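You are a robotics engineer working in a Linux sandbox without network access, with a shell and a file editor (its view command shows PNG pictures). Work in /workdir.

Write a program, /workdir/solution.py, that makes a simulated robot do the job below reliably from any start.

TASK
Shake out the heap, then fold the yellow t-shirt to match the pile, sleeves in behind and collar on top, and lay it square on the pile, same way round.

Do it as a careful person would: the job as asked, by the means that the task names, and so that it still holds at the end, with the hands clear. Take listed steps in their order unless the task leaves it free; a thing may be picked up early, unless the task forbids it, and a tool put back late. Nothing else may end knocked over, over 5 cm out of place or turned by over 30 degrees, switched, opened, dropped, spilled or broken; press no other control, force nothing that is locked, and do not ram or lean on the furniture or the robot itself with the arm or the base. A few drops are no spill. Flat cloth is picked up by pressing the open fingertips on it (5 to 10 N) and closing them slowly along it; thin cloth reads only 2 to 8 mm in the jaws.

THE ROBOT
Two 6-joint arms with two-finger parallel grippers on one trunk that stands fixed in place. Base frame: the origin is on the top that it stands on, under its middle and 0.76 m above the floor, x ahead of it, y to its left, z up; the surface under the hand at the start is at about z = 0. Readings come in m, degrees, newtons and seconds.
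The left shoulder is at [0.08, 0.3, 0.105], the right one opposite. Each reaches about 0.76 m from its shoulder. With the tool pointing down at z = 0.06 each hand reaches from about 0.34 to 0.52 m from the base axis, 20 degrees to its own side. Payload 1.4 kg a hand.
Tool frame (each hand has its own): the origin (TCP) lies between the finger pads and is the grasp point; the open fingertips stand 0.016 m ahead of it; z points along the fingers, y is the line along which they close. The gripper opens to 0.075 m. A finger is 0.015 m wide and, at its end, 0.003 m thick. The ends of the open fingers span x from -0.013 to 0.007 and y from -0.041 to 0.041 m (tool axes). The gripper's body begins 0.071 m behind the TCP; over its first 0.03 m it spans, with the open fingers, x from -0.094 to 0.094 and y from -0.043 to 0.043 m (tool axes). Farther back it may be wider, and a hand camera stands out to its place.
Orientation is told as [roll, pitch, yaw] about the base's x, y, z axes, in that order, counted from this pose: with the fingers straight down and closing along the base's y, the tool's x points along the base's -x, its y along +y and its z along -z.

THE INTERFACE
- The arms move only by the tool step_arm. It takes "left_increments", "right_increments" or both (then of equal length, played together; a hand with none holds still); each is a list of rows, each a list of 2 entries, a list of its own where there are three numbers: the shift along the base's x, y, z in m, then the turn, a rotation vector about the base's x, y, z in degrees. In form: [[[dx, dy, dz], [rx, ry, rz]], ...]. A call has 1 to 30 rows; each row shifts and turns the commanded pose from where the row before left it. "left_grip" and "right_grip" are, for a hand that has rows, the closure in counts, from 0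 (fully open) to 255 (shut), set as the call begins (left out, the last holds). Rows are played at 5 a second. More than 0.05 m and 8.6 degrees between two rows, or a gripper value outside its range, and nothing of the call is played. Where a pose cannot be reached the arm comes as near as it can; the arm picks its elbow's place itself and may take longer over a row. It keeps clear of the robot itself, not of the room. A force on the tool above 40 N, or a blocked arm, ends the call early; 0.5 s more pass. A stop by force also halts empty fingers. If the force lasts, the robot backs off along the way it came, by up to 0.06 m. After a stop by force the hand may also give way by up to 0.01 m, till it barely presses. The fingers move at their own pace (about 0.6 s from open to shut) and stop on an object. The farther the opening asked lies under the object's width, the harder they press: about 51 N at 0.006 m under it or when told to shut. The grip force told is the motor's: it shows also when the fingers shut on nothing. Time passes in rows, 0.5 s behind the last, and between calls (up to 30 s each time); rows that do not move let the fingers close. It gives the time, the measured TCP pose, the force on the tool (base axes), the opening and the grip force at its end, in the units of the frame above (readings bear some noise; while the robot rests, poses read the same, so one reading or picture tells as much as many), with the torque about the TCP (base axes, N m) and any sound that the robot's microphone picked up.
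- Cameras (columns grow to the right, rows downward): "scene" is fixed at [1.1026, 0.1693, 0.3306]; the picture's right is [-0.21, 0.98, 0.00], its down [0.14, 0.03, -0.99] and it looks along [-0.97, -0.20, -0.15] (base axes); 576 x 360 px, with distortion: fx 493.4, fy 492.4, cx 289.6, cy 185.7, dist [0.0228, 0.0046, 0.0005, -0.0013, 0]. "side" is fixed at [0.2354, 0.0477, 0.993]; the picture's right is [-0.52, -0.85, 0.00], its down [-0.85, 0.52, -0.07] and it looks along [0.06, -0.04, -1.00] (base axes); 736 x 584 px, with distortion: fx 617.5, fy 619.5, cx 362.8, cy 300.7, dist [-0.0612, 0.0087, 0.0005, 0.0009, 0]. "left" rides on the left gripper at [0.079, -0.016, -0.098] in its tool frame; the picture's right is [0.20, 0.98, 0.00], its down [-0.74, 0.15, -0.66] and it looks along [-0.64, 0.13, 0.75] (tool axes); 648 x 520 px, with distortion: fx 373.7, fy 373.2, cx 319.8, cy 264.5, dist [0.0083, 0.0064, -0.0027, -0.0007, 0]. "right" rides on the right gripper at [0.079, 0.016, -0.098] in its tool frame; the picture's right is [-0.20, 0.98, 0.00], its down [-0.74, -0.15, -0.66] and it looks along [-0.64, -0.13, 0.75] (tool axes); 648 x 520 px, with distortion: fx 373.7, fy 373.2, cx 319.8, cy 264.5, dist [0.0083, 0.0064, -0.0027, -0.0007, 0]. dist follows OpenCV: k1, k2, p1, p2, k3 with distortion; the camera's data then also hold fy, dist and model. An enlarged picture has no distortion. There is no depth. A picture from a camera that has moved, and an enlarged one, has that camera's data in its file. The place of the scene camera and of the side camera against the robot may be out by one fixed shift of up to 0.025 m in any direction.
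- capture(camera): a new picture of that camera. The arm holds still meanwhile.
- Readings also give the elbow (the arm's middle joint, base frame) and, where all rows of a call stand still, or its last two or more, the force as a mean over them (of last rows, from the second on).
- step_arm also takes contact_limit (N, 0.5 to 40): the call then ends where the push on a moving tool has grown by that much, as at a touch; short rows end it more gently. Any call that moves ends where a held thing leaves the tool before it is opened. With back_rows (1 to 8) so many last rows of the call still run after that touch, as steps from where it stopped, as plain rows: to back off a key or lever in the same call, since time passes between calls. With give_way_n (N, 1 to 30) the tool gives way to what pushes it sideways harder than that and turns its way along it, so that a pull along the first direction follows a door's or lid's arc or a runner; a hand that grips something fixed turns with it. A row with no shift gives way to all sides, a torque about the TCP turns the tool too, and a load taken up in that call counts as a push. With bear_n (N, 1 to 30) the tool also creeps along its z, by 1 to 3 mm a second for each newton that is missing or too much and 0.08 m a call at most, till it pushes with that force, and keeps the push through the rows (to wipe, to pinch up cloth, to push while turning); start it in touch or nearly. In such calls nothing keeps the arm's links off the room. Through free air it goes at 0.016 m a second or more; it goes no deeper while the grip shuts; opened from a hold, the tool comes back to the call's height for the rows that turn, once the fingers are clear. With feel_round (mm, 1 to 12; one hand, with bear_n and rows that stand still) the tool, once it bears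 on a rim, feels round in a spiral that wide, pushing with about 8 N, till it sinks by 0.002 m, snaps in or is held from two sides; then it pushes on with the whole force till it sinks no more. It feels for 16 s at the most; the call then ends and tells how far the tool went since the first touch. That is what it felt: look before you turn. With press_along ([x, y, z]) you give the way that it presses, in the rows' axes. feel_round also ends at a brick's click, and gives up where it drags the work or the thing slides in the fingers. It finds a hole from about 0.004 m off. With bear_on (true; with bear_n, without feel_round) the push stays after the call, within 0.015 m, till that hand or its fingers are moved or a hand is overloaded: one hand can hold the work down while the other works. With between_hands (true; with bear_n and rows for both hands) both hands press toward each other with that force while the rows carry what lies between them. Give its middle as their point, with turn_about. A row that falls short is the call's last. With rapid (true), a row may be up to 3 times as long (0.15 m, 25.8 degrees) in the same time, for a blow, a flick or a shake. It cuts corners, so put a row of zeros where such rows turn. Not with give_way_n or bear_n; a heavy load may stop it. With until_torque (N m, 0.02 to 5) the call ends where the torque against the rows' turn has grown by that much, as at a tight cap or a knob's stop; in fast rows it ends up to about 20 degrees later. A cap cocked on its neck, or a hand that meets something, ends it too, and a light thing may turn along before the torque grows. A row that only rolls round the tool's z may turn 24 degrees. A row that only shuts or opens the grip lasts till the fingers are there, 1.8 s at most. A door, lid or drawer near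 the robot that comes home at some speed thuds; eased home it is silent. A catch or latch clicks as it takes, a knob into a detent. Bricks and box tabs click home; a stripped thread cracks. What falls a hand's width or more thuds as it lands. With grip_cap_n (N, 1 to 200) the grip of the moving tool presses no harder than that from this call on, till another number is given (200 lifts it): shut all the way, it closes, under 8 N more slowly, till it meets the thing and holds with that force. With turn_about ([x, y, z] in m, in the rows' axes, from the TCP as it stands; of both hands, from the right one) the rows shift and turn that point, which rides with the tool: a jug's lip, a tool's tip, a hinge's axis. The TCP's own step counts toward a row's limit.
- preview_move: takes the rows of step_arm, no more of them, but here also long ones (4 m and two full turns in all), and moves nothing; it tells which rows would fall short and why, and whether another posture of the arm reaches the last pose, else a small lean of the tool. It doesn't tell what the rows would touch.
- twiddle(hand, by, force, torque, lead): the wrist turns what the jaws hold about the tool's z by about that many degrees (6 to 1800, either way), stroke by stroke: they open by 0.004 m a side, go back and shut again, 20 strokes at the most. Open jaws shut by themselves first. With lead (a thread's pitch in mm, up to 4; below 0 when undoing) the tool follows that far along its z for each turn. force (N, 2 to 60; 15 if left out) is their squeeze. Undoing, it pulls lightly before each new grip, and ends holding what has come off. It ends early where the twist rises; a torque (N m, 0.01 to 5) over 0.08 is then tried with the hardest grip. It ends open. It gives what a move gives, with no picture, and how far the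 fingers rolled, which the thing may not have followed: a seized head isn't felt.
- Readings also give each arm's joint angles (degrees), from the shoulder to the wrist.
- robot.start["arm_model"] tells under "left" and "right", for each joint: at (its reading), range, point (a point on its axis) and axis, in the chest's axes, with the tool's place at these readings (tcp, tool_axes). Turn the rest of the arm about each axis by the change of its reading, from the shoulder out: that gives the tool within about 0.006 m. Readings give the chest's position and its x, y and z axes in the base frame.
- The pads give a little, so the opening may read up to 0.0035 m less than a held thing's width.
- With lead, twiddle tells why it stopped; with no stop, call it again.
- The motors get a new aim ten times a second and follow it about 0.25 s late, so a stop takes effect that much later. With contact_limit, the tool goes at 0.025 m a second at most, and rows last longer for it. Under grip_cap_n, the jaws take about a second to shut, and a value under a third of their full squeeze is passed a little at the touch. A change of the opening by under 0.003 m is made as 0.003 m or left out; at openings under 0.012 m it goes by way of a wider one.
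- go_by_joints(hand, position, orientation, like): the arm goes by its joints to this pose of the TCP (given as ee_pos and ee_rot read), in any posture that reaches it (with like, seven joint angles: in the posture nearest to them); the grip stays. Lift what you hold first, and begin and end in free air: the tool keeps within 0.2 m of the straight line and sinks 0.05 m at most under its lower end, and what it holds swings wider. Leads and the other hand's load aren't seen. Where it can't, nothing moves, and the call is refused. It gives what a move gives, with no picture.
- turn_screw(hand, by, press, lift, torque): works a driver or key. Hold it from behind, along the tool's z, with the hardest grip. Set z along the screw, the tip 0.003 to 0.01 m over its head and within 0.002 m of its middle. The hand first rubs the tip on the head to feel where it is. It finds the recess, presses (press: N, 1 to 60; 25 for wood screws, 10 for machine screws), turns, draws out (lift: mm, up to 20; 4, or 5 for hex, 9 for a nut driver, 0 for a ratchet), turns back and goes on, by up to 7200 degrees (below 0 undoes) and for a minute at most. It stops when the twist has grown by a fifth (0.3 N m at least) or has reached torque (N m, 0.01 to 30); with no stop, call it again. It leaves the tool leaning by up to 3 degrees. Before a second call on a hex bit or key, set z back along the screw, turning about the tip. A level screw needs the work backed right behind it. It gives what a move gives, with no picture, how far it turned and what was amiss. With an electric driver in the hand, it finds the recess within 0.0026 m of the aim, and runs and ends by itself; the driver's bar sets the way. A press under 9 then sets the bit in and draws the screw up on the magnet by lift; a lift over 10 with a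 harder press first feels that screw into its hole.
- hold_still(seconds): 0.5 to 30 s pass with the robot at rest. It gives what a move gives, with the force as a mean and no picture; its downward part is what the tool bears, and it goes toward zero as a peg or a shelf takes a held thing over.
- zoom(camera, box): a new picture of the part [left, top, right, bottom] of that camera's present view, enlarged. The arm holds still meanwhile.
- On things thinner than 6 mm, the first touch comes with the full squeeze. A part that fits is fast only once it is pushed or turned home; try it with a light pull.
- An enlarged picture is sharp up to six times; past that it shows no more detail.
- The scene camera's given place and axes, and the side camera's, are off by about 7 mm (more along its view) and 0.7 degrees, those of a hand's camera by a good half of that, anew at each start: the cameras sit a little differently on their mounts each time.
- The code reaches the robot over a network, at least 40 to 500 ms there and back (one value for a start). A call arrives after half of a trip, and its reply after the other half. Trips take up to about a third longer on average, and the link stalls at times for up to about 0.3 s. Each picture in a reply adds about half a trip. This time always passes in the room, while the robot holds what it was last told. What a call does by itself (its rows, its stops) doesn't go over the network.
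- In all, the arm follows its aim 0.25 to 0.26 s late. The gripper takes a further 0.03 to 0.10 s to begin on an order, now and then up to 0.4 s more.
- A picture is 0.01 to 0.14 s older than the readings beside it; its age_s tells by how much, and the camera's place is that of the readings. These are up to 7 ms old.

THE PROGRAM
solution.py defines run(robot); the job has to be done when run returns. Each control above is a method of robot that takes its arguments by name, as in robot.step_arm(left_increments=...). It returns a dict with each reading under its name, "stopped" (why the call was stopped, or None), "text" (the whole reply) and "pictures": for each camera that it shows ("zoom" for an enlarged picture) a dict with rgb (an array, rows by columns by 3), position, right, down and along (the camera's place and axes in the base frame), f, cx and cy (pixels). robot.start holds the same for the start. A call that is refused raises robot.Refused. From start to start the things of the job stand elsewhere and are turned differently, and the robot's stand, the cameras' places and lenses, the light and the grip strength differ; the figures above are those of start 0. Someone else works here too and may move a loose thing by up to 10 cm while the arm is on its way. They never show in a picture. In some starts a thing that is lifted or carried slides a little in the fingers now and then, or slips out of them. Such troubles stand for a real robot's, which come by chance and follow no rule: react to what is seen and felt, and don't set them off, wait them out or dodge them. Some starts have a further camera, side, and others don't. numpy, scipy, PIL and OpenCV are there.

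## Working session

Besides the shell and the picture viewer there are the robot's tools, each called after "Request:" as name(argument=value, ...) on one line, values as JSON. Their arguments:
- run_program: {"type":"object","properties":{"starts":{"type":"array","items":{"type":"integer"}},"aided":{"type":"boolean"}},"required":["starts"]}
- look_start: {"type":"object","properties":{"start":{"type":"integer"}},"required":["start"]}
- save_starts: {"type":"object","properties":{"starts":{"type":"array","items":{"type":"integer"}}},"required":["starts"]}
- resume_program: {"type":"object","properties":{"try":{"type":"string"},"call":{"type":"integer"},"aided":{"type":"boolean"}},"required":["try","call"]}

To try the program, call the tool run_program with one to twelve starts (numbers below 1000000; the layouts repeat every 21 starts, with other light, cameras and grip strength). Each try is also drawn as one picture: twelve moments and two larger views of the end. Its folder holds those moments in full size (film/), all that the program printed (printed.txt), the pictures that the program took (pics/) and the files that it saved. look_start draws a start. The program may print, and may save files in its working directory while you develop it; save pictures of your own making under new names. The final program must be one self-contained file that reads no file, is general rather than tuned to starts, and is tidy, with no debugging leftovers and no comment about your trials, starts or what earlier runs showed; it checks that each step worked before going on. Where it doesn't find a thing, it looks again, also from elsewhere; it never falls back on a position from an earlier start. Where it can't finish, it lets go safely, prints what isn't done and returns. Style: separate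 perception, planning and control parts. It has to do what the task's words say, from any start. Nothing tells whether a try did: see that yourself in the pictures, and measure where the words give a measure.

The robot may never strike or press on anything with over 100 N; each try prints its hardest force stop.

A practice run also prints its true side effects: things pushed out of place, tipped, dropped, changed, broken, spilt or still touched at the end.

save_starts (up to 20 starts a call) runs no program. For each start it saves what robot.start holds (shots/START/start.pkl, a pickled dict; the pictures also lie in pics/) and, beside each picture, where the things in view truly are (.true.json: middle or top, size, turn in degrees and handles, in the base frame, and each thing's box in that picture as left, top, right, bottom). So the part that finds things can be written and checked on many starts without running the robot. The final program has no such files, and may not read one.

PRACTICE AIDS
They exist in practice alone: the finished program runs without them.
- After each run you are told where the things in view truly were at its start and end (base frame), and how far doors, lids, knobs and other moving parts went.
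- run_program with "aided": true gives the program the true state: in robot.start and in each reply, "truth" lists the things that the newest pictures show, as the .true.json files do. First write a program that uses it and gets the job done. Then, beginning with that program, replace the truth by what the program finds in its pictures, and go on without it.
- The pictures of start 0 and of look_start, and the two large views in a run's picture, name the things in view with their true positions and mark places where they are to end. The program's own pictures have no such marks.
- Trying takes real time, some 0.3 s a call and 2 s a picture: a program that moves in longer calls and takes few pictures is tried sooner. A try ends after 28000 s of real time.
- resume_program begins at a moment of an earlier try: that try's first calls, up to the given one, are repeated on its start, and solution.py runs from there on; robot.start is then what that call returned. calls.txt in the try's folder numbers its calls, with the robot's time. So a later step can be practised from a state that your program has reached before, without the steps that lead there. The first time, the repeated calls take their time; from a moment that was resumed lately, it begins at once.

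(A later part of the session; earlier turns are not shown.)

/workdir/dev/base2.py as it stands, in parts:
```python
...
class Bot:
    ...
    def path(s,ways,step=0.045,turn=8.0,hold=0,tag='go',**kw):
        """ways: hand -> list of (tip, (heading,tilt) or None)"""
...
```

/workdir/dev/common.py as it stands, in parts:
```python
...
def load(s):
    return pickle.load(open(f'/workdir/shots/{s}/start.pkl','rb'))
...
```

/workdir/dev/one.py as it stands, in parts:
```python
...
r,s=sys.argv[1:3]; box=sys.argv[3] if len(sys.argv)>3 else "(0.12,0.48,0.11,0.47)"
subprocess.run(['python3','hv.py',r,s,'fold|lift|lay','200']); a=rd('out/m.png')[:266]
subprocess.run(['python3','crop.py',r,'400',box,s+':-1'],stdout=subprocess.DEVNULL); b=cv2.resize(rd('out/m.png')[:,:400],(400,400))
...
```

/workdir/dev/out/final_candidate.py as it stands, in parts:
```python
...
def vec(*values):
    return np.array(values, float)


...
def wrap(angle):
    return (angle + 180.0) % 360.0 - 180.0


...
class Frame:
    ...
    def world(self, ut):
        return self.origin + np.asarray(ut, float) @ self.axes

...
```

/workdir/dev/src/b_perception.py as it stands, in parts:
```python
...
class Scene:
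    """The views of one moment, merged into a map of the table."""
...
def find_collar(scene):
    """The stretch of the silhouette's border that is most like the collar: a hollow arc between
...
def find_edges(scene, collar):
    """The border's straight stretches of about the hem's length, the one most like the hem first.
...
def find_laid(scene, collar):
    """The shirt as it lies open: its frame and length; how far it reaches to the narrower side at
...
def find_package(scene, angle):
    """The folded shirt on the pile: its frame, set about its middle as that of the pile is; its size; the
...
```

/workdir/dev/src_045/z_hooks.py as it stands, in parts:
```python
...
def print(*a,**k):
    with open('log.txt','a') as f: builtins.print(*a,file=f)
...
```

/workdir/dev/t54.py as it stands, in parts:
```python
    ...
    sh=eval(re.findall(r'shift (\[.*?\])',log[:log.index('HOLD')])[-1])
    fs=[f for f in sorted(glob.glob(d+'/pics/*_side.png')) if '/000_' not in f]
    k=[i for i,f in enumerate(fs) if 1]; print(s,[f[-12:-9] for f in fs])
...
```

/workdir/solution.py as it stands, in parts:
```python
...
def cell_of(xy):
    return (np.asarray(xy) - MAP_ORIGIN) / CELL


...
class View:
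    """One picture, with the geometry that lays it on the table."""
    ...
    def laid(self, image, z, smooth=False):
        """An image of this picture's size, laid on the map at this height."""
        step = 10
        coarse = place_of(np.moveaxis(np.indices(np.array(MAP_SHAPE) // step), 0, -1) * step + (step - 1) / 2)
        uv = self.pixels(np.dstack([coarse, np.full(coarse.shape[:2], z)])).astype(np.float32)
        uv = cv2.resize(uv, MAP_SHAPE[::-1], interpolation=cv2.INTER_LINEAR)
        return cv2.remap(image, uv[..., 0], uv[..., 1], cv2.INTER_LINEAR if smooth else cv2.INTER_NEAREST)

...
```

Request:
run_program(starts=[222,223,224,225,226,227,228,229,230,231], aided=false)

```text
start 222: the program ran to its end; ended at 367 s after 164 calls; force stops 0; side effects: none; picture: runs/046_start222/film.png
truly, at the start (base frame, m): yellow t-shirt middle [0.287, -0.062, 0.033], its own corners (two of the hem, then the upper outer ends) [[0.316, 0.009, 0.002], [0.298, -0.042, 0.001], [0.181, -0.051, 0.001], [0.377, -0.044, 0.001]], the middle of its top edge [0.225, -0.114, 0.003], 19% lying open; folded blue t-shirt middle [0.325, -0.364, 0.031], turned 166.0 degrees; folded green t-shirt middle [0.316, -0.357, 0.01], turned 163.0 degrees
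truly, at the end (base frame, m): yellow t-shirt middle [0.326, -0.358, 0.058], its own corners (two of the hem, then the upper outer ends) [[0.28, -0.458, 0.049], [0.278, -0.442, 0.056], [0.366, -0.394, 0.056], [0.309, -0.432, 0.045]], the middle of its top edge [0.315, -0.457, 0.059], 23% lying open; folded blue t-shirt middle [0.325, -0.364, 0.031], turned 166.0 degrees; folded green t-shirt middle [0.316, -0.357, 0.01], turned 163.0 degrees
31 s: drawn out by a corner
64 s: shaken by its ends
99 s: shaken by the sleeves
132 s: shaken by a side
166 s: shaken by the hem
201 s: shaken by a side
236 s: shaken by the hem
267 s: shaken by the sleeves
296 s: shaken by the hem
321 s: folded in half
356 s: laid on the pile with the sleeves behind
Not done: the t-shirt does not lie neatly on the pile

start 223: the program ran to its end; ended at 331 s after 136 calls; force stops 0; side effects: none; picture: runs/046_start223/film.png
truly, at the start (base frame, m): yellow t-shirt middle [0.249, 0.01, 0.033], its own corners (two of the hem, then the upper outer ends) [[0.268, 0.084, 0.002], [0.257, 0.031, 0.001], [0.143, 0.006, 0.001], [0.335, 0.04, 0.001]], the middle of its top edge [0.194, -0.051, 0.003], 19% lying open; folded blue t-shirt middle [0.309, -0.342, 0.031], turned 131.0 degrees; folded green t-shirt middle [0.302, -0.332, 0.01], turned 129.0 degrees; orange middle [0.278, -0.659, 0.038], turned 48.0 degrees; glass middle [0.016, -0.448, 0.045], turned 72.0 degrees; fruit bowl middle [0.246, -0.677, 0.036], turned 45.0 degrees; water carafe middle [0.083, -0.593, 0.105], turned 45.0 degrees
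truly, at the end (base frame, m): yellow t-shirt middle [0.322, -0.34, 0.061], its own corners (two of the hem, then the upper outer ends) [[0.352, -0.301, 0.043], [0.396, -0.322, 0.052], [0.29, -0.417, 0.069], [0.309, -0.401, 0.043]], the middle of its top edge [0.221, -0.415, 0.042], 28% lying open; folded blue t-shirt middle [0.309, -0.342, 0.031], turned 131.0 degrees; folded green t-shirt middle [0.302, -0.332, 0.01], turned 129.0 degrees
30 s: drawn out by a corner
71 s: shaken by its ends
107 s: shaken by the hem
140 s: shaken by the sleeves
174 s: shaken by the hem
210 s: shaken by the sleeves
243 s: shaken by the hem
271 s: folded in half
318 s: laid on the pile with the sleeves behind
Not done: the t-shirt does not lie neatly on the pile

start 224: the program ran to its end; ended at 190 s after 85 calls; force stops 0; side effects: none; picture: runs/046_start224/film.png
truly, at the start (base frame, m): yellow t-shirt middle [0.453, 0.13, 0.033], its own corners (two of the hem, then the upper outer ends) [[0.42, 0.199, 0.002], [0.446, 0.152, 0.001], [0.374, 0.059, 0.001], [0.5, 0.209, 0.001]], the middle of its top edge [0.45, 0.049, 0.003], 19% lying open; glass middle [0.645, -0.332, 0.045], turned 103.0 degrees; water carafe middle [0.778, -0.36, 0.105], turned 90.0 degrees
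truly, at the end (base frame, m): yellow t-shirt middle [0.738, -0.01, 0.062], its own corners (two of the hem, then the upper outer ends) [[0.695, -0.059, 0.043], [0.674, -0.037, 0.052], [0.71, -0.007, 0.063], [0.741, -0.05, 0.043]], the middle of its top edge [0.713, -0.118, 0.043], 28% lying open; glass middle [0.645, -0.332, 0.045], turned 103.0 degrees
25 s: drawn out by a corner
59 s: shaken by its ends
90 s: shaken by the hem
114 s: folded in half
186 s: laid on the pile with the sleeves behind
Done: the t-shirt lies folded on the pile

start 225: the program ran to its end; ended at 237 s after 114 calls; force stops 0; side effects: none; picture: runs/046_start225/film.png
truly, at the start (base frame, m): yellow t-shirt middle [0.224, 0.02, 0.033], its own corners (two of the hem, then the upper outer ends) [[0.15, 0.0, 0.002], [0.201, 0.017, 0.001], [0.278, -0.071, 0.001], [0.155, 0.081, 0.001]], the middle of its top edge [0.303, 0.002, 0.003], 19% lying open; folded blue t-shirt middle [0.319, 0.272, 0.031], turned -105.0 degrees; folded green t-shirt middle [0.315, 0.264, 0.01], turned -108.0 degrees; glass middle [0.64, 0.277, 0.045], turned -176.0 degrees; water carafe middle [0.66, 0.378, 0.105], turned 180.0 degrees; orange middle [0.553, 0.566, 0.038], turned -177.0 degrees; fruit bowl middle [0.589, 0.556, 0.036], turned -180.0 degrees; apple middle [0.626, 0.558, 0.037], turned -179.0 degrees
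truly, at the end (base frame, m): yellow t-shirt middle [0.319, 0.288, 0.057], its own corners (two of the hem, then the upper outer ends) [[0.394, 0.26, 0.043], [0.405, 0.262, 0.052], [0.352, 0.322, 0.054], [0.371, 0.255, 0.045]], the middle of its top edge [0.418, 0.236, 0.046], 26% lying open; folded blue t-shirt middle [0.315, 0.277, 0.031], turned -106.0 degrees; folded green t-shirt middle [0.315, 0.265, 0.01], turned -109.0 degrees; water carafe middle [0.66, 0.378, 0.105], turned 180.0 degrees; glass middle [0.64, 0.277, 0.045], turned -176.0 degrees
24 s: drawn out by a corner
54 s: shaken by its ends
82 s: shaken by the sleeves
111 s: shaken by the hem
139 s: shaken by the sleeves
167 s: shaken by the hem
192 s: folded in half
233 s: laid on the pile with the sleeves behind
Done: the t-shirt lies folded on the pile

start 226: the program ran to its end; ended at 599 s after 285 calls; force stops 0; side effects: none; picture: runs/046_start226/film.png
truly, at the start (base frame, m): yellow t-shirt middle [0.364, 0.028, 0.033], its own corners (two of the hem, then the upper outer ends) [[0.421, 0.079, 0.002], [0.383, 0.041, 0.001], [0.274, 0.083, 0.001], [0.453, 0.005, 0.001]], the middle of its top edge [0.285, 0.007, 0.003], 19% lying open; folded blue t-shirt middle [0.427, -0.306, 0.031], turned 155.0 degrees; folded green t-shirt middle [0.421, -0.303, 0.01], turned 152.0 degrees; glass middle [0.166, -0.472, 0.045], turned 82.0 degrees; water carafe middle [0.225, -0.593, 0.105], turned 45.0 degrees
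truly, at the end (base frame, m): yellow t-shirt middle [0.357, 0.005, 0.008], its own corners (two of the hem, then the upper outer ends) [[0.493, 0.074, 0.001], [0.309, -0.114, 0.001], [0.27, -0.132, 0.001], [0.515, 0.152, 0.011]], the middle of its top edge [0.451, -0.082, 0.005], 51% lying open; folded blue t-shirt middle [0.427, -0.306, 0.031], turned 155.0 degrees; folded green t-shirt middle [0.421, -0.303, 0.01], turned 152.0 degrees; glass middle [0.166, -0.472, 0.045], turned 82.0 degrees; water carafe middle [0.225, -0.593, 0.105], turned 45.0 degrees
33 s: drawn out by a corner
66 s: shaken by its ends
101 s: shaken by the sleeves
130 s: drawn out by a corner
162 s: shaken by its ends
192 s: shaken by the sleeves
220 s: shaken by the hem
248 s: shaken by the sleeves
276 s: drawn out by a corner
307 s: shaken by its ends
334 s: shaken by the sleeves
362 s: drawn out by a corner
390 s: shaken by its ends
419 s: shaken by the sleeves
446 s: drawn out by a corner
478 s: shaken by its ends
507 s: shaken by the sleeves
540 s: shaken by a side
570 s: shaken by the hem
595 s: folded in half
Not done: the t-shirt does not lie neatly on the pile

start 227: the program ran to its end; ended at 603 s after 237 calls; force stops 0; side effects: none; picture: runs/046_start227/film.png
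truly, at the start (base frame, m): yellow t-shirt middle [0.336, 0.003, 0.033], its own corners (two of the hem, then the upper outer ends) [[0.365, 0.073, 0.002], [0.347, 0.023, 0.001], [0.23, 0.013, 0.001], [0.426, 0.02, 0.001]], the middle of its top edge [0.274, -0.05, 0.003], 19% lying open; folded blue t-shirt middle [0.359, -0.322, 0.031], turned 149.0 degrees; folded green t-shirt middle [0.356, -0.322, 0.01], turned 146.0 degrees
truly, at the end (base frame, m): yellow t-shirt middle [0.267, -0.023, 0.014], its own corners (two of the hem, then the upper outer ends) [[0.201, -0.137, 0.005], [0.146, -0.121, 0.011], [0.388, -0.169, 0.002], [0.22, 0.152, 0.012]], the middle of its top edge [0.377, 0.074, 0.002], 48% lying open; folded blue t-shirt middle [0.359, -0.323, 0.031], turned 149.0 degrees; folded green t-shirt middle [0.356, -0.322, 0.01], turned 146.0 degrees
30 s: drawn out by a corner
67 s: shaken by its ends
99 s: shaken by the hem
128 s: folded in half
170 s: laid on the pile with the sleeves behind
202 s: drawn out by a corner
237 s: shaken by its ends
270 s: shaken by the hem
307 s: shaken by the hem
343 s: shaken by the sleeves
376 s: shaken by the hem
416 s: shaken by the sleeves
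452 s: shaken by the hem
489 s: shaken by the sleeves
523 s: drawn out by a corner
561 s: shaken by its ends
599 s: shaken by the sleeves
Not done: the t-shirt does not lie neatly on the pile

start 228: the program ran to its end; ended at 162 s after 78 calls; force stops 0; side effects: none; picture: runs/046_start228/film.png
truly, at the start (base frame, m): yellow t-shirt middle [0.346, -0.015, 0.033], its own corners (two of the hem, then the upper outer ends) [[0.412, 0.024, 0.002], [0.367, -0.006, 0.001], [0.268, 0.057, 0.001], [0.429, -0.055, 0.001]], the middle of its top edge [0.265, -0.02, 0.003], 19% lying open; folded blue t-shirt middle [0.426, -0.307, 0.031], turned 126.0 degrees; folded green t-shirt middle [0.419, -0.295, 0.01], turned 123.0 degrees; glass middle [0.142, -0.511, 0.045], turned 28.0 degrees; water carafe middle [0.225, -0.593, 0.105], turned 45.0 degrees; orange middle [0.422, -0.661, 0.038], turned 48.0 degrees; fruit bowl middle [0.39, -0.679, 0.036], turned 45.0 degrees
truly, at the end (base frame, m): yellow t-shirt middle [0.44, -0.297, 0.059], its own corners (two of the hem, then the upper outer ends) [[0.389, -0.287, 0.043], [0.356, -0.297, 0.05], [0.398, -0.343, 0.059], [0.431, -0.284, 0.042]], the middle of its top edge [0.343, -0.376, 0.043], 28% lying open; folded blue t-shirt middle [0.426, -0.307, 0.031], turned 126.0 degrees; folded green t-shirt middle [0.419, -0.295, 0.01], turned 123.0 degrees; water carafe middle [0.225, -0.593, 0.105], turned 45.0 degrees; glass middle [0.142, -0.511, 0.045], turned 28.0 degrees
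29 s: drawn out by a corner
60 s: shaken by its ends
92 s: shaken by the hem
118 s: folded in half
151 s: laid on the pile with the sleeves behind
Done: the t-shirt lies folded on the pile

start 229: the program ran to its end; ended at 187 s after 73 calls; force stops 0; side effects: none; picture: runs/046_start229/film.png
truly, at the start (base frame, m): yellow t-shirt middle [0.228, 0.044, 0.033], its own corners (two of the hem, then the upper outer ends) [[0.153, 0.031, 0.002], [0.205, 0.043, 0.001], [0.275, -0.051, 0.001], [0.166, 0.111, 0.001]], the middle of its top edge [0.306, 0.019, 0.003], 19% lying open; folded blue t-shirt middle [0.338, 0.268, 0.031], turned -95.0 degrees; folded green t-shirt middle [0.336, 0.255, 0.01], turned -97.0 degrees; glass middle [0.609, 0.256, 0.045], turned 162.0 degrees; water carafe middle [0.66, 0.378, 0.105], turned 180.0 degrees; orange middle [0.57, 0.563, 0.038], turned -177.0 degrees; fruit bowl middle [0.605, 0.553, 0.036], turned -180.0 degrees; apple middle [0.642, 0.554, 0.037], turned -179.0 degrees
truly, at the end (base frame, m): yellow t-shirt middle [0.336, 0.272, 0.055], its own corners (two of the hem, then the upper outer ends) [[0.432, 0.284, 0.043], [0.426, 0.232, 0.049], [0.358, 0.313, 0.063], [0.4, 0.283, 0.049]], the middle of its top edge [0.442, 0.248, 0.046], 29% lying open; folded blue t-shirt middle [0.338, 0.268, 0.031], turned -94.0 degrees; folded green t-shirt middle [0.336, 0.255, 0.01], turned -97.0 degrees; glass middle [0.609, 0.256, 0.045], turned 162.0 degrees; water carafe middle [0.66, 0.378, 0.105], turned 180.0 degrees
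35 s: drawn out by a corner
68 s: shaken by its ends
106 s: shaken by the hem
135 s: folded in half
182 s: laid on the pile with the sleeves behind
Done: the t-shirt lies folded on the pile

start 230: the program ran to its end; ended at 602 s after 274 calls; force stops 0; side effects: none; picture: runs/046_start230/film.png
truly, at the start (base frame, m): yellow t-shirt middle [0.235, -0.056, 0.033], its own corners (two of the hem, then the upper outer ends) [[0.296, -0.011, 0.002], [0.255, -0.045, 0.001], [0.15, 0.008, 0.001], [0.321, -0.088, 0.001]], the middle of its top edge [0.155, -0.069, 0.003], 19% lying open; folded blue t-shirt middle [0.325, -0.264, 0.031], turned 134.0 degrees; folded green t-shirt middle [0.319, -0.256, 0.01], turned 131.0 degrees; glass middle [0.087, -0.5, 0.045], turned 72.0 degrees; water carafe middle [0.154, -0.593, 0.105], turned 45.0 degrees
truly, at the end (base frame, m): yellow t-shirt middle [0.242, -0.017, 0.011], its own corners (two of the hem, then the upper outer ends) [[0.401, 0.152, 0.002], [0.189, 0.171, 0.013], [0.062, -0.14, 0.009], [0.435, -0.141, 0.001]], the middle of its top edge [0.213, -0.061, 0.002], 61% lying open; folded blue t-shirt middle [0.325, -0.264, 0.031], turned 134.0 degrees; folded green t-shirt middle [0.319, -0.256, 0.01], turned 131.0 degrees; water carafe middle [0.154, -0.593, 0.105], turned 45.0 degrees
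25 s: drawn out by a corner
54 s: shaken by its ends
86 s: shaken by the sleeves
114 s: drawn out by a corner
142 s: shaken by its ends
174 s: shaken by the hem
209 s: shaken by the sleeves
237 s: shaken by the hem
262 s: folded in half
294 s: drawn out by a corner
328 s: shaken by its ends
361 s: shaken by the sleeves
390 s: drawn out by a corner
420 s: shaken by its ends
450 s: shaken by the sleeves
479 s: shaken by the hem
504 s: folded in half
536 s: drawn out by a corner
564 s: shaken by its ends
598 s: shaken by the sleeves
Not done: the t-shirt does not lie neatly on the pile

start 231: the program ran to its end; ended at 608 s after 287 calls; force stops 0; side effects: none; picture: runs/046_start231/film.png
truly, at the start (base frame, m): yellow t-shirt middle [0.313, 0.003, 0.033], its own corners (two of the hem, then the upper outer ends) [[0.352, 0.069, 0.002], [0.328, 0.021, 0.001], [0.21, 0.028, 0.001], [0.405, 0.008, 0.001]], the middle of its top edge [0.245, -0.041, 0.003], 19% lying open; folded blue t-shirt middle [0.313, -0.337, 0.031], turned 136.0 degrees; folded green t-shirt middle [0.307, -0.33, 0.01], turned 133.0 degrees; glass middle [0.074, -0.478, 0.045], turned 34.0 degrees
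truly, at the end (base frame, m): yellow t-shirt middle [0.309, -0.046, 0.008], its own corners (two of the hem, then the upper outer ends) [[0.158, 0.093, 0.023], [0.161, -0.162, 0.012], [0.441, -0.214, 0.006], [0.458, 0.108, 0.016]], the middle of its top edge [0.475, -0.102, 0.002], 72% lying open; folded blue t-shirt middle [0.313, -0.337, 0.031], turned 136.0 degrees; folded green t-shirt middle [0.307, -0.33, 0.01], turned 133.0 degrees; glass middle [0.074, -0.478, 0.045], turned 34.0 degrees
25 s: drawn out by a corner
55 s: shaken by its ends
82 s: shaken by the hem
111 s: shaken by the sleeves
139 s: shaken by the hem
162 s: folded in half
202 s: laid on the pile with the sleeves behind
231 s: drawn out by a corner
260 s: shaken by its ends
294 s: shaken by the sleeves
324 s: shaken by the hem
352 s: shaken by the sleeves
383 s: shaken by a side
419 s: shaken by the hem
448 s: shaken by the sleeves
479 s: shaken by the hem
511 s: shaken by the sleeves
537 s: shaken by the hem
568 s: shaken by a side
604 s: shaken by the hem
Not done: the t-shirt does not lie neatly on the pile
```

```bash
cd /workdir; ls runs/046_start222 runs/046_start222/pics | head -60; for s in 222 223 224 225 226 227 228 229 230 231; do echo $s $(ls runs/046_start$s/pics | grep -c side.png) $(ls runs/046_start$s/pics | grep -c png); done; cat dev/plib2.py | head -60
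```

```text
runs/046_start222:
calls.txt
film
film.png
pics
printed.txt
solution.py

runs/046_start222/pics:
000_left.json
000_left.png
000_right.json
000_right.png
000_scene.json
000_scene.png
000_side.json
000_side.png
002_side.json
002_side.png
003_left.json
003_left.png
004_right.json
004_right.png
007_right.json
007_right.png
017_side.json
017_side.png
020_left.json
020_left.png
021_right.json
021_right.png
035_side.json
035_side.png
039_left.json
039_left.png
040_right.json
040_right.png
055_side.json
055_side.png
058_left.json
058_left.png
059_right.json
059_right.png
073_side.json
073_side.png
076_left.json
076_left.png
077_right.json
077_right.png
090_side.json
090_side.png
093_left.json
093_left.png
094_right.json
094_right.png
107_side.json
107_side.png
109_left.json
109_left.png
110_right.json
222 15 45
223 13 39
224 11 25
225 12 32
226 22 64
227 21 57
228 8 26
229 9 23
230 22 62
231 24 67
import sys,glob,re,types; sys.path.insert(0,'/workdir')
from common import *
import solution as m
def scene_of(tag):
    r,rest=tag.split('/'); s,n=rest.split(':'); d=f'/workdir/runs/{r}_start{s}'
    im=rd(f'{d}/map_{int(n):03d}.png'); z=np.load(f'{d}/lab_{int(n):03d}.npz')
    sc=m.Scene.__new__(m.Scene); sc.labels=z['labels']; sc.z=float(z['z']); sc.light=im.mean(2).astype(np.float32); sc.views=[]
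    sc.shirt=m.shirt_in(sc.labels,m.vec(0.35,0)); sc.depth=m.depth_in(sc.shirt)*m.CELL; sc.points=m.MAP_PLACES[sc.shirt].astype(float)
    sc.centre,sc.area=sc.points.mean(0),len(sc.points)*m.CELL**2; sc.border=m.place_of(m.border_of(sc.shirt)); sc.seen=np.ones(len(sc.border),bool); sc.im=im
    room=m.Room(); room.labels=z['room'].copy() if 'room' in z else room.labels; room.learn(sc); return sc,room
def tile(sc,text,W=200,box=(0.08,0.66,-0.33,0.25)):
    x0,x1,y0,y1=box; im=sc.im[int((x0+0.1)/0.002):int((x1+0.1)/0.002),int((y0+0.7)/0.002):int((y1+0.7)/0.002)][::-1,::-1]
    im=cv2.resize(im,(W,W),interpolation=cv2.INTER_AREA).astype(np.float32); im=np.clip(im*215/np.percentile(im,99),0,255).astype(np.uint8).copy()
    for k,t in enumerate(text.split('\n')): cv2.putText(im,t,(2,12+13*k),0,0.42,(255,0,0),1)
    return im
```

```bash
cd /workdir/dev; cp -r src src_046; cat > t70.py <<'EOF'
import sys,glob,json,re,os; sys.path.insert(0,'/workdir')
import numpy as np,cv2
import solution as m
def picture(p):
    j=json.load(open(p[:-4]+'.json')); j['rgb']=cv2.imread(p)[...,::-1].copy(); return j
def top(p,c,z,R=0.2,W=300):
    j=picture(p); v=m.View('side',j); im=v.laid(v.rgb,z,True); r,k=np.round(m.cell_of(c)).astype(int); n=int(R/m.CELL)
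    im=cv2.getRectSubPix(im,(2*n,2*n),(float(k),float(r)))[::-1,::-1]; im=cv2.resize(im,(W,W),interpolation=cv2.INTER_CUBIC).astype(np.float32)
    return np.clip(im*235/np.percentile(im,99),0,255).astype(np.uint8).copy()
if __name__=='__main__':
    print(list(json.load(open('/workdir/runs/046_start222/pics/002_side.json')).keys()))
    print(open('/workdir/runs/046_start227/calls.txt').read()[:600])
    print(os.listdir('/workdir/runs/046_start222/film'))
    for s in (222,223,224,225,227,228,229,230,231):
        fs=sorted(os.path.basename(f)[:-4] for f in glob.glob(f'/workdir/runs/046_start{s}/pics/*.png'))
        print(s,' '.join(f.replace('_side','s').replace('_left','l').replace('_right','r') for f in fs[4:]))
EOF
python3 t70.py
```

```text
['position', 'right', 'down', 'along', 'f', 'cx', 'cy', 'fy', 'dist', 'model', 'age_s']
1 2.4 s step_arm
2 2.8 s capture
3 3.4 s capture
4 4.1 s capture
5 9.1 s step_arm
6 9.5 s capture
7 10.8 s step_arm
8 12.5 s step_arm
9 14.2 s step_arm
10 16.6 s step_arm
11 23.8 s step_arm
12 27.8 s step_arm
13 30.1 s step_arm
14 33.2 s step_arm
15 33.6 s capture
16 38.9 s step_arm
17 39.4 s capture
18 40.0 s capture
19 41.4 s step_arm
20 43.1 s step_arm
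21 44.8 s step_arm
22 46.5 s step_arm
23 50.7 s step_arm
24 52.0 s step_arm
25 54.5 s step_arm
26 59.8 s step_arm
27 66.8 s step_arm
28 69.7 s step_arm
29 70.0 s capture
30 76.1 s step_arm
31 76.7 s capture
32 77.3 s capture
33 78.8 s step_ar
['05_115s.png', '10_315s.png', '03_72s.png', '11_367s.png', '00_0s.png', '08_225s.png', '02_53s.png', '09_267s.png', '06_155s.png', '07_190s.png', '01_31s.png', '04_92s.png']
222 002s 003l 004r 007r 017s 020l 021r 035s 039l 040r 055s 058l 059r 073s 076l 077r 090s 093l 094r 107s 109l 110r 125s 127l 128r 141s 143l 144r 157s 159l 160r 171s 173s 176l 177r 187s 190s 191l 192r 194r 196r
223 002s 003l 004r 007r 019s 022l 023r 038s 041l 042r 057s 060l 061r 075s 078l 079r 092s 095l 096r 109s 111l 112r 126s 128l 129r 141s 143l 144r 153s 157s 160s 161l 162r 164r 167r
224 002s 003l 004r 007r 019s 022l 023r 038s 041l 042r 057s 060l 061r 074s 077l 078r 093s 097s 101s 105s 109s
225 002s 003l 004r 007r 019s 022l 023r 037s 040l 041r 055s 058l 059r 073s 076l 077r 090s 093l 094r 107s 110l 111r 122s 125l 126r 134s 138s 142s
227 002s 003l 004r 007r 019s 022l 023r 038s 041l 042r 057s 060l 061r 073s 076l 077r 086s 090s 094s 096r 109s 111l 112r 125s 128l 129r 141s 144l 145r 157s 160l 161r 173s 176l 177r 189s 191l 192r 205s 207l 208r 219s 221l 223r 235s 237r 249s 251l 252r 265s 267l 268r 280s
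228 002s 003l 004r 007r 021s 024l 025r 039s 043l 044r 059s 062l 063r 075s 079l 080r 089s 093s 094l 095r 097r 100r
229 002s 003l 004r 007r 019s 022l 023r 038s 041l 042r 057s 060l 061r 074s 076l 078r 088s 092s 095s
230 002s 003l 004r 007r 018s 021l 022r 036s 040l 041r 055s 058r 070s 073l 074r 088s 091l 092r 105s 107l 108r 123s 125l 126r 139s 141l 142r 154s 156r 169s 171l 172r 184s 186l 187r 200s 202r 214s 216l 217r 229s 231l 232r 245s 248l 249r 260s 263l 264r 274s 276r 288s 291l 292r 303s 306l 307r 318s
231 002s 003l 004r 007r 017s 020l 021r 035s 039l 040r 054s 057l 058r 072s 075l 076r 089s 092l 093r 105s 107l 108r 119s 123s 126s 129r 142s 144l 145r 158s 160l 161r 174s 176l 177r 189s 192l 193r 205s 207l 208r 220s 224l 225r 238s 240l 241r 253s 255l 256r 268s 270l 271r 284s 287l 288r 299s 302l 303r 314s 317l 318r 331s
```

```bash
cd /workdir/dev; cat > t71.py <<'EOF'
from t70 import *
# start, side picture of the package, blue centre and yaw (truth)
L=[(222,190,(0.325,-0.364),166),(223,160,(0.309,-0.342),131),(224,109,(0.738,-0.01),None),(225,142,(0.315,0.277),-106),(227,94,(0.359,-0.322),149),(228,93,(0.426,-0.307),126),(229,95,(0.338,0.268),-94),(231,126,(0.313,-0.337),136)]
H={222:(196,194),223:(167,164),227:(96,),228:(100,97),231:(129,)}
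rows=[[],[]]
for s,n,c,yaw in L:
    d=f'/workdir/runs/046_start{s}/pics/'
    im=top(d+f'{n:03d}_side.png',np.array(c),0.06,0.19,330); cv2.putText(im,f'{s}:{n}',(3,16),0,0.6,(255,0,0),2); rows[len(rows[0])>=4].append(im)
r3=[]
for s in (222,223,228):
    im=cv2.resize(picture(f'/workdir/runs/046_start{s}/pics/{H[s][0]:03d}_right.png')['rgb'],(440,353)); cv2.putText(im,f'{s} hand',(3,16),0,0.6,(255,0,0),2); r3.append(im)
cv2.imwrite('out/m.png',np.vstack([np.hstack(rows[0]),np.hstack(rows[1]),np.hstack(r3)])[...,::-1])
for s,n,c,yaw in L:
    d=f'/workdir/runs/046_start{s}/pics/'
    v=m.View('side',picture(d+f'{n:03d}_side.png')); sc=m.Scene([v],np.array(c),0.064)
    ang=(yaw if yaw is not None else 169)-90; p=m.find_package(sc,ang)
    print(s,'side',np.round(p.frame.world(m.FOLDED_MIDDLE)-c,3),round(m.wrap(p.frame.angle-ang),1),{k:round(float(x),4) for k,x in p._asdict().items() if k!='frame'})
    for h in H.get(s,())[:2]:
        if not os.path.exists(d+f'{h:03d}_right.png') or len(H[s])<2: continue
        v=m.View('right',picture(d+f'{h:03d}_right.png')); sc=m.Scene([v],np.array(c),0.064); p=m.find_package(sc,ang)
        print('   ',h,np.round(p.frame.world(m.FOLDED_MIDDLE)-c,3),round(m.wrap(p.frame.angle-ang),1),{k:round(float(x),4) for k,x in p._asdict().items() if k!='frame'})
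EOF
python3 t71.py
```

```text
222 side [-0.001 -0.001] 7.3 {'length': 0.2216, 'width': 0.172, 'stray': 0.0108, 'misfit': 0.0103, 'bare': 0.0188, 'neck': 0.0, 'rumpled': 0.1533}
    196 [0.007 0.003] 0.5 {'length': 0.2113, 'width': 0.1572, 'stray': 0.0046, 'misfit': 0.0153, 'bare': 0.018, 'neck': 0.002, 'rumpled': 0.1193}
    194 [0.007 0.003] -2.4 {'length': 0.2107, 'width': 0.1645, 'stray': 0.0102, 'misfit': 0.0126, 'bare': 0.0196, 'neck': 0.0, 'rumpled': 0.1536}
223 side [-0.002 -0.013] -0.7 {'length': 0.2571, 'width': 0.1868, 'stray': 0.007, 'misfit': 0.0059, 'bare': 0.01, 'neck': 0.014, 'rumpled': 0.1241}
    167 [0.006 0.001] 0.8 {'length': 0.2419, 'width': 0.1696, 'stray': 0.0062, 'misfit': 0.0148, 'bare': 0.0, 'neck': -0.0, 'rumpled': 0.1182}
    164 [0.001 0.001] 0.7 {'length': 0.2481, 'width': 0.1734, 'stray': 0.0057, 'misfit': 0.0113, 'bare': 0.0, 'neck': 0.008, 'rumpled': 0.1597}
224 side [ 0.019 -0.011] 2.0 {'length': 0.2294, 'width': 0.2033, 'stray': 0.0034, 'misfit': 0.0076, 'bare': 0.014, 'neck': 0.018, 'rumpled': 0.1035}
225 side [-0.002  0.009] 1.3 {'length': 0.2214, 'width': 0.1716, 'stray': 0.0024, 'misfit': 0.0034, 'bare': 0.0156, 'neck': 0.024, 'rumpled': 0.1261}
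227 side [-0.004  0.021] 2.4 {'length': 0.2481, 'width': 0.1882, 'stray': 0.0095, 'misfit': 0.0053, 'bare': 0.0, 'neck': -0.006, 'rumpled': 0.1539}
228 side [-0.004 -0.002] -4.3 {'length': 0.2336, 'width': 0.1811, 'stray': 0.0055, 'misfit': 0.0043, 'bare': 0.0068, 'neck': -0.012, 'rumpled': 0.0775}
    100 [0.021 0.006] -1.1 {'length': 0.2118, 'width': 0.1858, 'stray': 0.0155, 'misfit': 0.0098, 'bare': 0.0, 'neck': 0.0, 'rumpled': 0.0866}
    97 [0.012 0.001] -2.3 {'length': 0.2356, 'width': 0.1824, 'stray': 0.0061, 'misfit': 0.0056, 'bare': 0.0, 'neck': -0.012, 'rumpled': 0.0919}
229 side [ 0.012 -0.002] -2.3 {'length': 0.2186, 'width': 0.211, 'stray': 0.0064, 'misfit': 0.0062, 'bare': 0.0, 'neck': 0.02, 'rumpled': 0.1179}
231 side [0.007 0.019] -0.8 {'length': 0.2052, 'width': 0.1816, 'stray': 0.0056, 'misfit': 0.0052, 'bare': 0.0, 'neck': 0.012, 'rumpled': 0.1932}
```

View /workdir/dev/out/m.png

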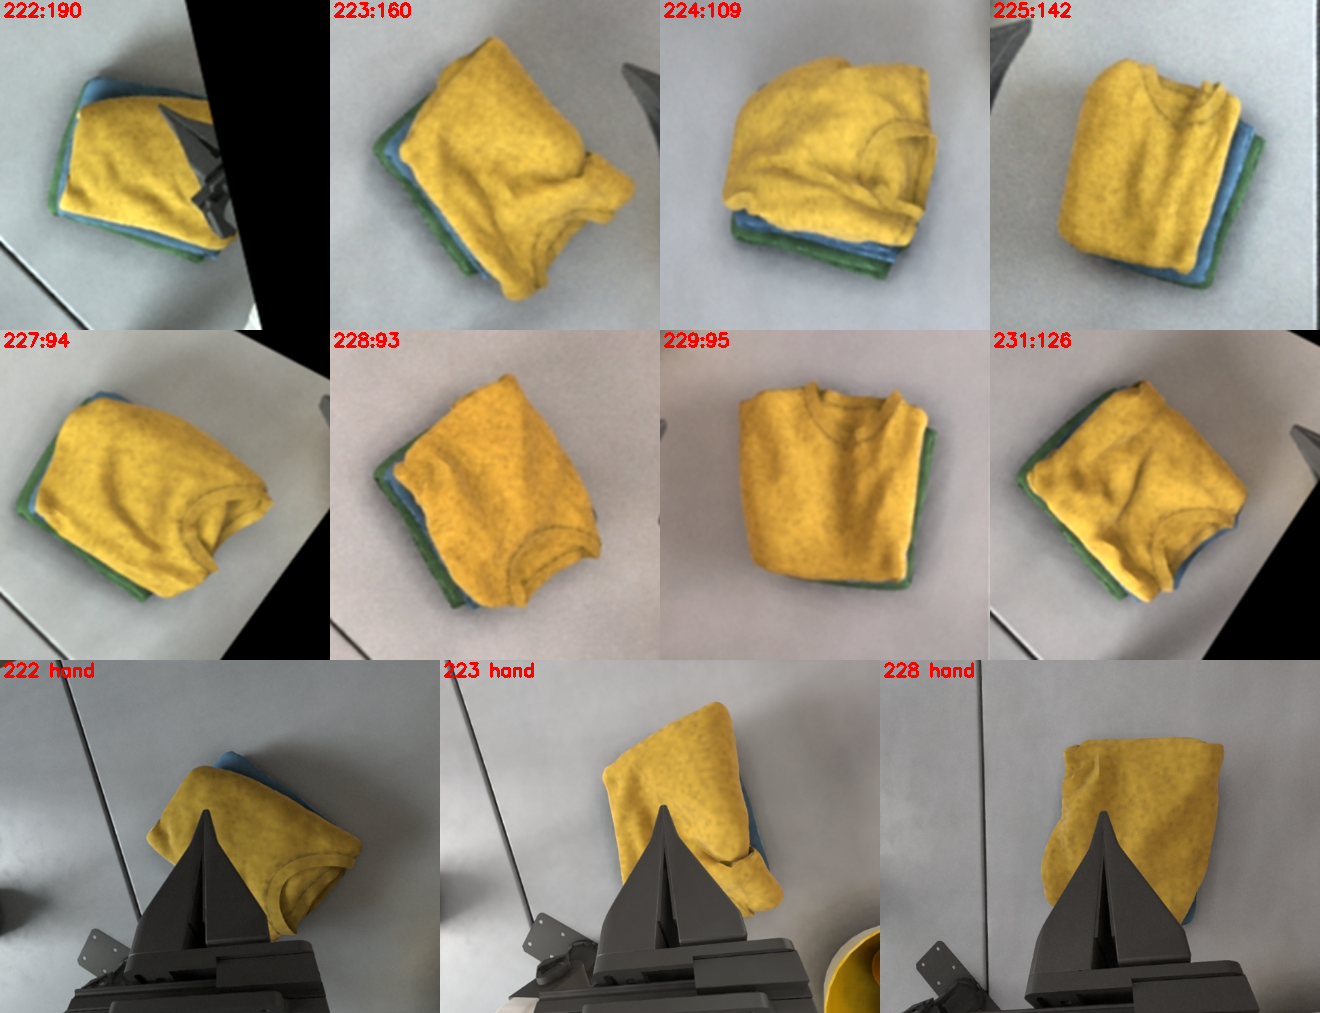

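```bash
cd /workdir/dev; cat > t72.py <<'EOF'
from t70 import *
from multiprocessing import Pool
def one(a):
    s,k,p,name=a
    v=m.View('side',picture(p)); sc=m.Scene([v],m.vec(0.35,0)); im=top(p,np.array((0.35,0)),0.004,0.3,150); t=''
    if sc.shirt is not None:
        c=m.find_collar(sc); l=m.find_laid(sc,c); e=m.find_edges(sc,c if c.merit>2.65 else None)
        t='%d %2d %-8s area %.3f collar %.2f ang %4.0f front %.3f len %.3f waist %.3f whole %.2f rump %.3f hem %s'%(s,k,name,sc.area,c.merit,m.wrap(c.frame.angle),c.front,l.length,l.waist,l.whole,l.rumpled,[round(float(x.merit),1) for x in e[:2]])
    cv2.putText(im,f'{s}.{k} {name}',(2,11),0,0.4,(255,0,0),1); return im,t
jobs=[]
for s in (226,227,230,231,222,223):
    d=f'/workdir/runs/046_start{s}/'; T={int(l.split()[0]):float(l.split()[1]) for l in open(d+'calls.txt')}
    ps=sorted(glob.glob(d+'pics/*_side.png'))[1:]; caps=[t for (n,t),l in zip(T.items(),open(d+'calls.txt')) if 'capture' in l]
    allp=sorted(glob.glob(d+'pics/*.png'))[4:]; tm=dict(zip(allp,caps))
    for k,l in enumerate(x for x in open(d+'printed.txt') if ' s: ' in x):
        t=float(l.split()[0]); p=next((p for p in ps if tm.get(p,0)>t),None)
        if p: jobs.append((s,k,p,l.split()[-1]))
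with Pool(2) as P: R=P.map(one,jobs)
for im,t in R:
    if ' hem  ' in t[:18] or 'half' in t or 'side' in t[:18]: print(t)
ims=[r[0] for r in R]; ims+=[np.zeros_like(ims[0])]*(-len(ims)%10)
cv2.imwrite('out/m.png',np.vstack([np.hstack(ims[i:i+10]) for i in range(0,len(ims),10)])[...,::-1])
EOF
OMP_NUM_THREADS=1 timeout 100 python3 t72.py
```

```text
226  6 hem      area 0.121 collar 3.22 ang  165 front 0.067 len 0.411 waist 0.145 whole 0.99 rump 0.193 hem [2.7, 1.7]
226 17 side     area 0.102 collar 1.57 ang  -34 front 0.049 len 0.355 waist 0.113 whole 0.80 rump 0.264 hem [2.1, 1.9]
226 18 hem      area 0.126 collar 2.91 ang  177 front 0.090 len 0.429 waist 0.147 whole 1.00 rump 0.109 hem [2.8, 1.1]
226 19 half     area 0.076 collar 3.07 ang  139 front 0.133 len 0.237 waist 0.152 whole 1.00 rump 0.100 hem [1.7, -1.1]
227  2 hem      area 0.137 collar 3.06 ang  177 front 0.079 len 0.437 waist 0.155 whole 1.00 rump 0.070 hem [2.2, 1.7]
227  3 half     area 0.073 collar 2.20 ang  151 front 0.055 len 0.227 waist 0.095 whole 0.98 rump 0.135 hem [1.9]
227  7 hem      area 0.094 collar 2.10 ang -147 front 0.068 len 0.353 waist 0.124 whole 0.84 rump 0.271 hem [1.7, 1.1]
227  8 hem      area 0.091 collar 2.09 ang  -93 front 0.059 len 0.369 waist 0.119 whole 0.80 rump 0.151 hem [1.9, 1.4]
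227 10 hem      area 0.096 collar 1.80 ang  -85 front 0.072 len 0.357 waist 0.152 whole 0.86 rump 0.235 hem [2.1, 1.4]
227 12 hem      area 0.078 collar 2.44 ang  178 front 0.054 len 0.276 waist 0.106 whole 0.89 rump 0.144 hem [1.7, 1.4]
230  5 hem      area 0.092 collar 2.61 ang   72 front 0.203 len 0.336 waist 0.137 whole 0.85 rump 0.216 hem [1.5, 0.8]
230  7 hem      area 0.121 collar 3.29 ang  157 front 0.077 len 0.427 waist 0.150 whole 1.00 rump 0.077 hem [2.4, 2.1]
230  8 half     area 0.072 collar 3.27 ang  135 front 0.084 len 0.223 waist 0.065 whole 1.00 rump 0.066 hem [1.2, 1.0]
230 15 hem      area 0.116 collar 3.08 ang  163 front 0.074 len 0.410 waist 0.140 whole 0.99 rump 0.047 hem [2.3, 0.8]
230 16 half     area 0.072 collar 2.02 ang  144 front 0.063 len 0.260 waist 0.096 whole 0.81 rump 0.079 hem [2.0, 2.0]
231  2 hem      area 0.117 collar 3.29 ang  174 front 0.074 len 0.388 waist 0.158 whole 1.00 rump 0.138 hem [2.2, 2.0]
231  4 hem      area 0.129 collar 3.31 ang  170 front 0.082 len 0.410 waist 0.156 whole 1.00 rump 0.069 hem [2.7, 2.3]
231  5 half     area 0.075 collar 3.34 ang  146 front 0.081 len 0.225 waist 0.147 whole 0.99 rump 0.166 hem [1.5, 1.4]
231 10 hem      area 0.107 collar 2.15 ang   86 front 0.023 len 0.304 waist 0.158 whole 0.90 rump 0.173 hem [1.3, 1.2]
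231 12 side     area 0.111 collar 3.00 ang   76 front 0.104 len 0.386 waist 0.134 whole 0.99 rump 0.197 hem [2.1, 1.5]
231 13 hem      area 0.093 collar 2.15 ang   89 front 0.007 len 0.326 waist 0.122 whole 0.82 rump 0.228 hem [1.6, 1.6]
231 15 hem      area 0.125 collar 3.08 ang  178 front 0.027 len 0.417 waist 0.155 whole 0.99 rump 0.126 hem [2.5, 1.8]
231 17 hem      area 0.129 collar 3.34 ang  171 front 0.027 len 0.410 waist 0.157 whole 1.00 rump 0.128 hem [2.2, 1.3]
231 18 side     area 0.128 collar 2.28 ang   79 front 0.008 len 0.409 waist 0.150 whole 1.00 rump 0.153 hem [1.4, 0.6]
231 19 hem      area 0.107 collar 3.19 ang  163 front 0.069 len 0.364 waist 0.142 whole 0.99 rump 0.263 hem [2.5, 1.6]
222  3 side     area 0.086 collar 2.16 ang -105 front 0.161 len 0.316 waist 0.134 whole 0.86 rump 0.289 hem [1.7, 1.3]
222  4 hem      area 0.131 collar 3.30 ang  165 front 0.040 len 0.426 waist 0.155 whole 1.00 rump 0.084 hem [2.7, 2.2]
222  5 side     area 0.133 collar 3.20 ang   70 front 0.015 len 0.427 waist 0.147 whole 0.99 rump 0.243 hem [1.9, 0.6]
222  6 hem      area 0.097 collar 2.22 ang  101 front 0.029 len 0.329 waist 0.129 whole 0.92 rump 0.375 hem [2.1, 1.3]
222  8 hem      area 0.130 collar 2.80 ang  162 front 0.121 len 0.415 waist 0.159 whole 1.00 rump 0.042 hem [2.7, 2.0]
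222  9 half     area 0.075 collar 3.23 ang  149 front 0.165 len 0.220 waist 0.047 whole 1.00 rump 0.166 hem [1.3, 1.1]
223  2 hem      area 0.123 collar 3.39 ang  157 front 0.063 len 0.408 waist 0.150 whole 1.00 rump 0.130 hem [2.2, 0.7]
223  4 hem      area 0.125 collar 3.18 ang  156 front 0.077 len 0.432 waist 0.145 whole 1.00 rump 0.160 hem [2.5, 2.0]
223  6 hem      area 0.117 collar 2.86 ang  159 front 0.044 len 0.404 waist 0.139 whole 1.00 rump 0.046 hem [1.9, 1.4]
223  7 half     area 0.071 collar 2.76 ang  143 front 0.070 len 0.233 waist 0.113 whole 0.99 rump 0.072 hem [1.3, 0.5]
```

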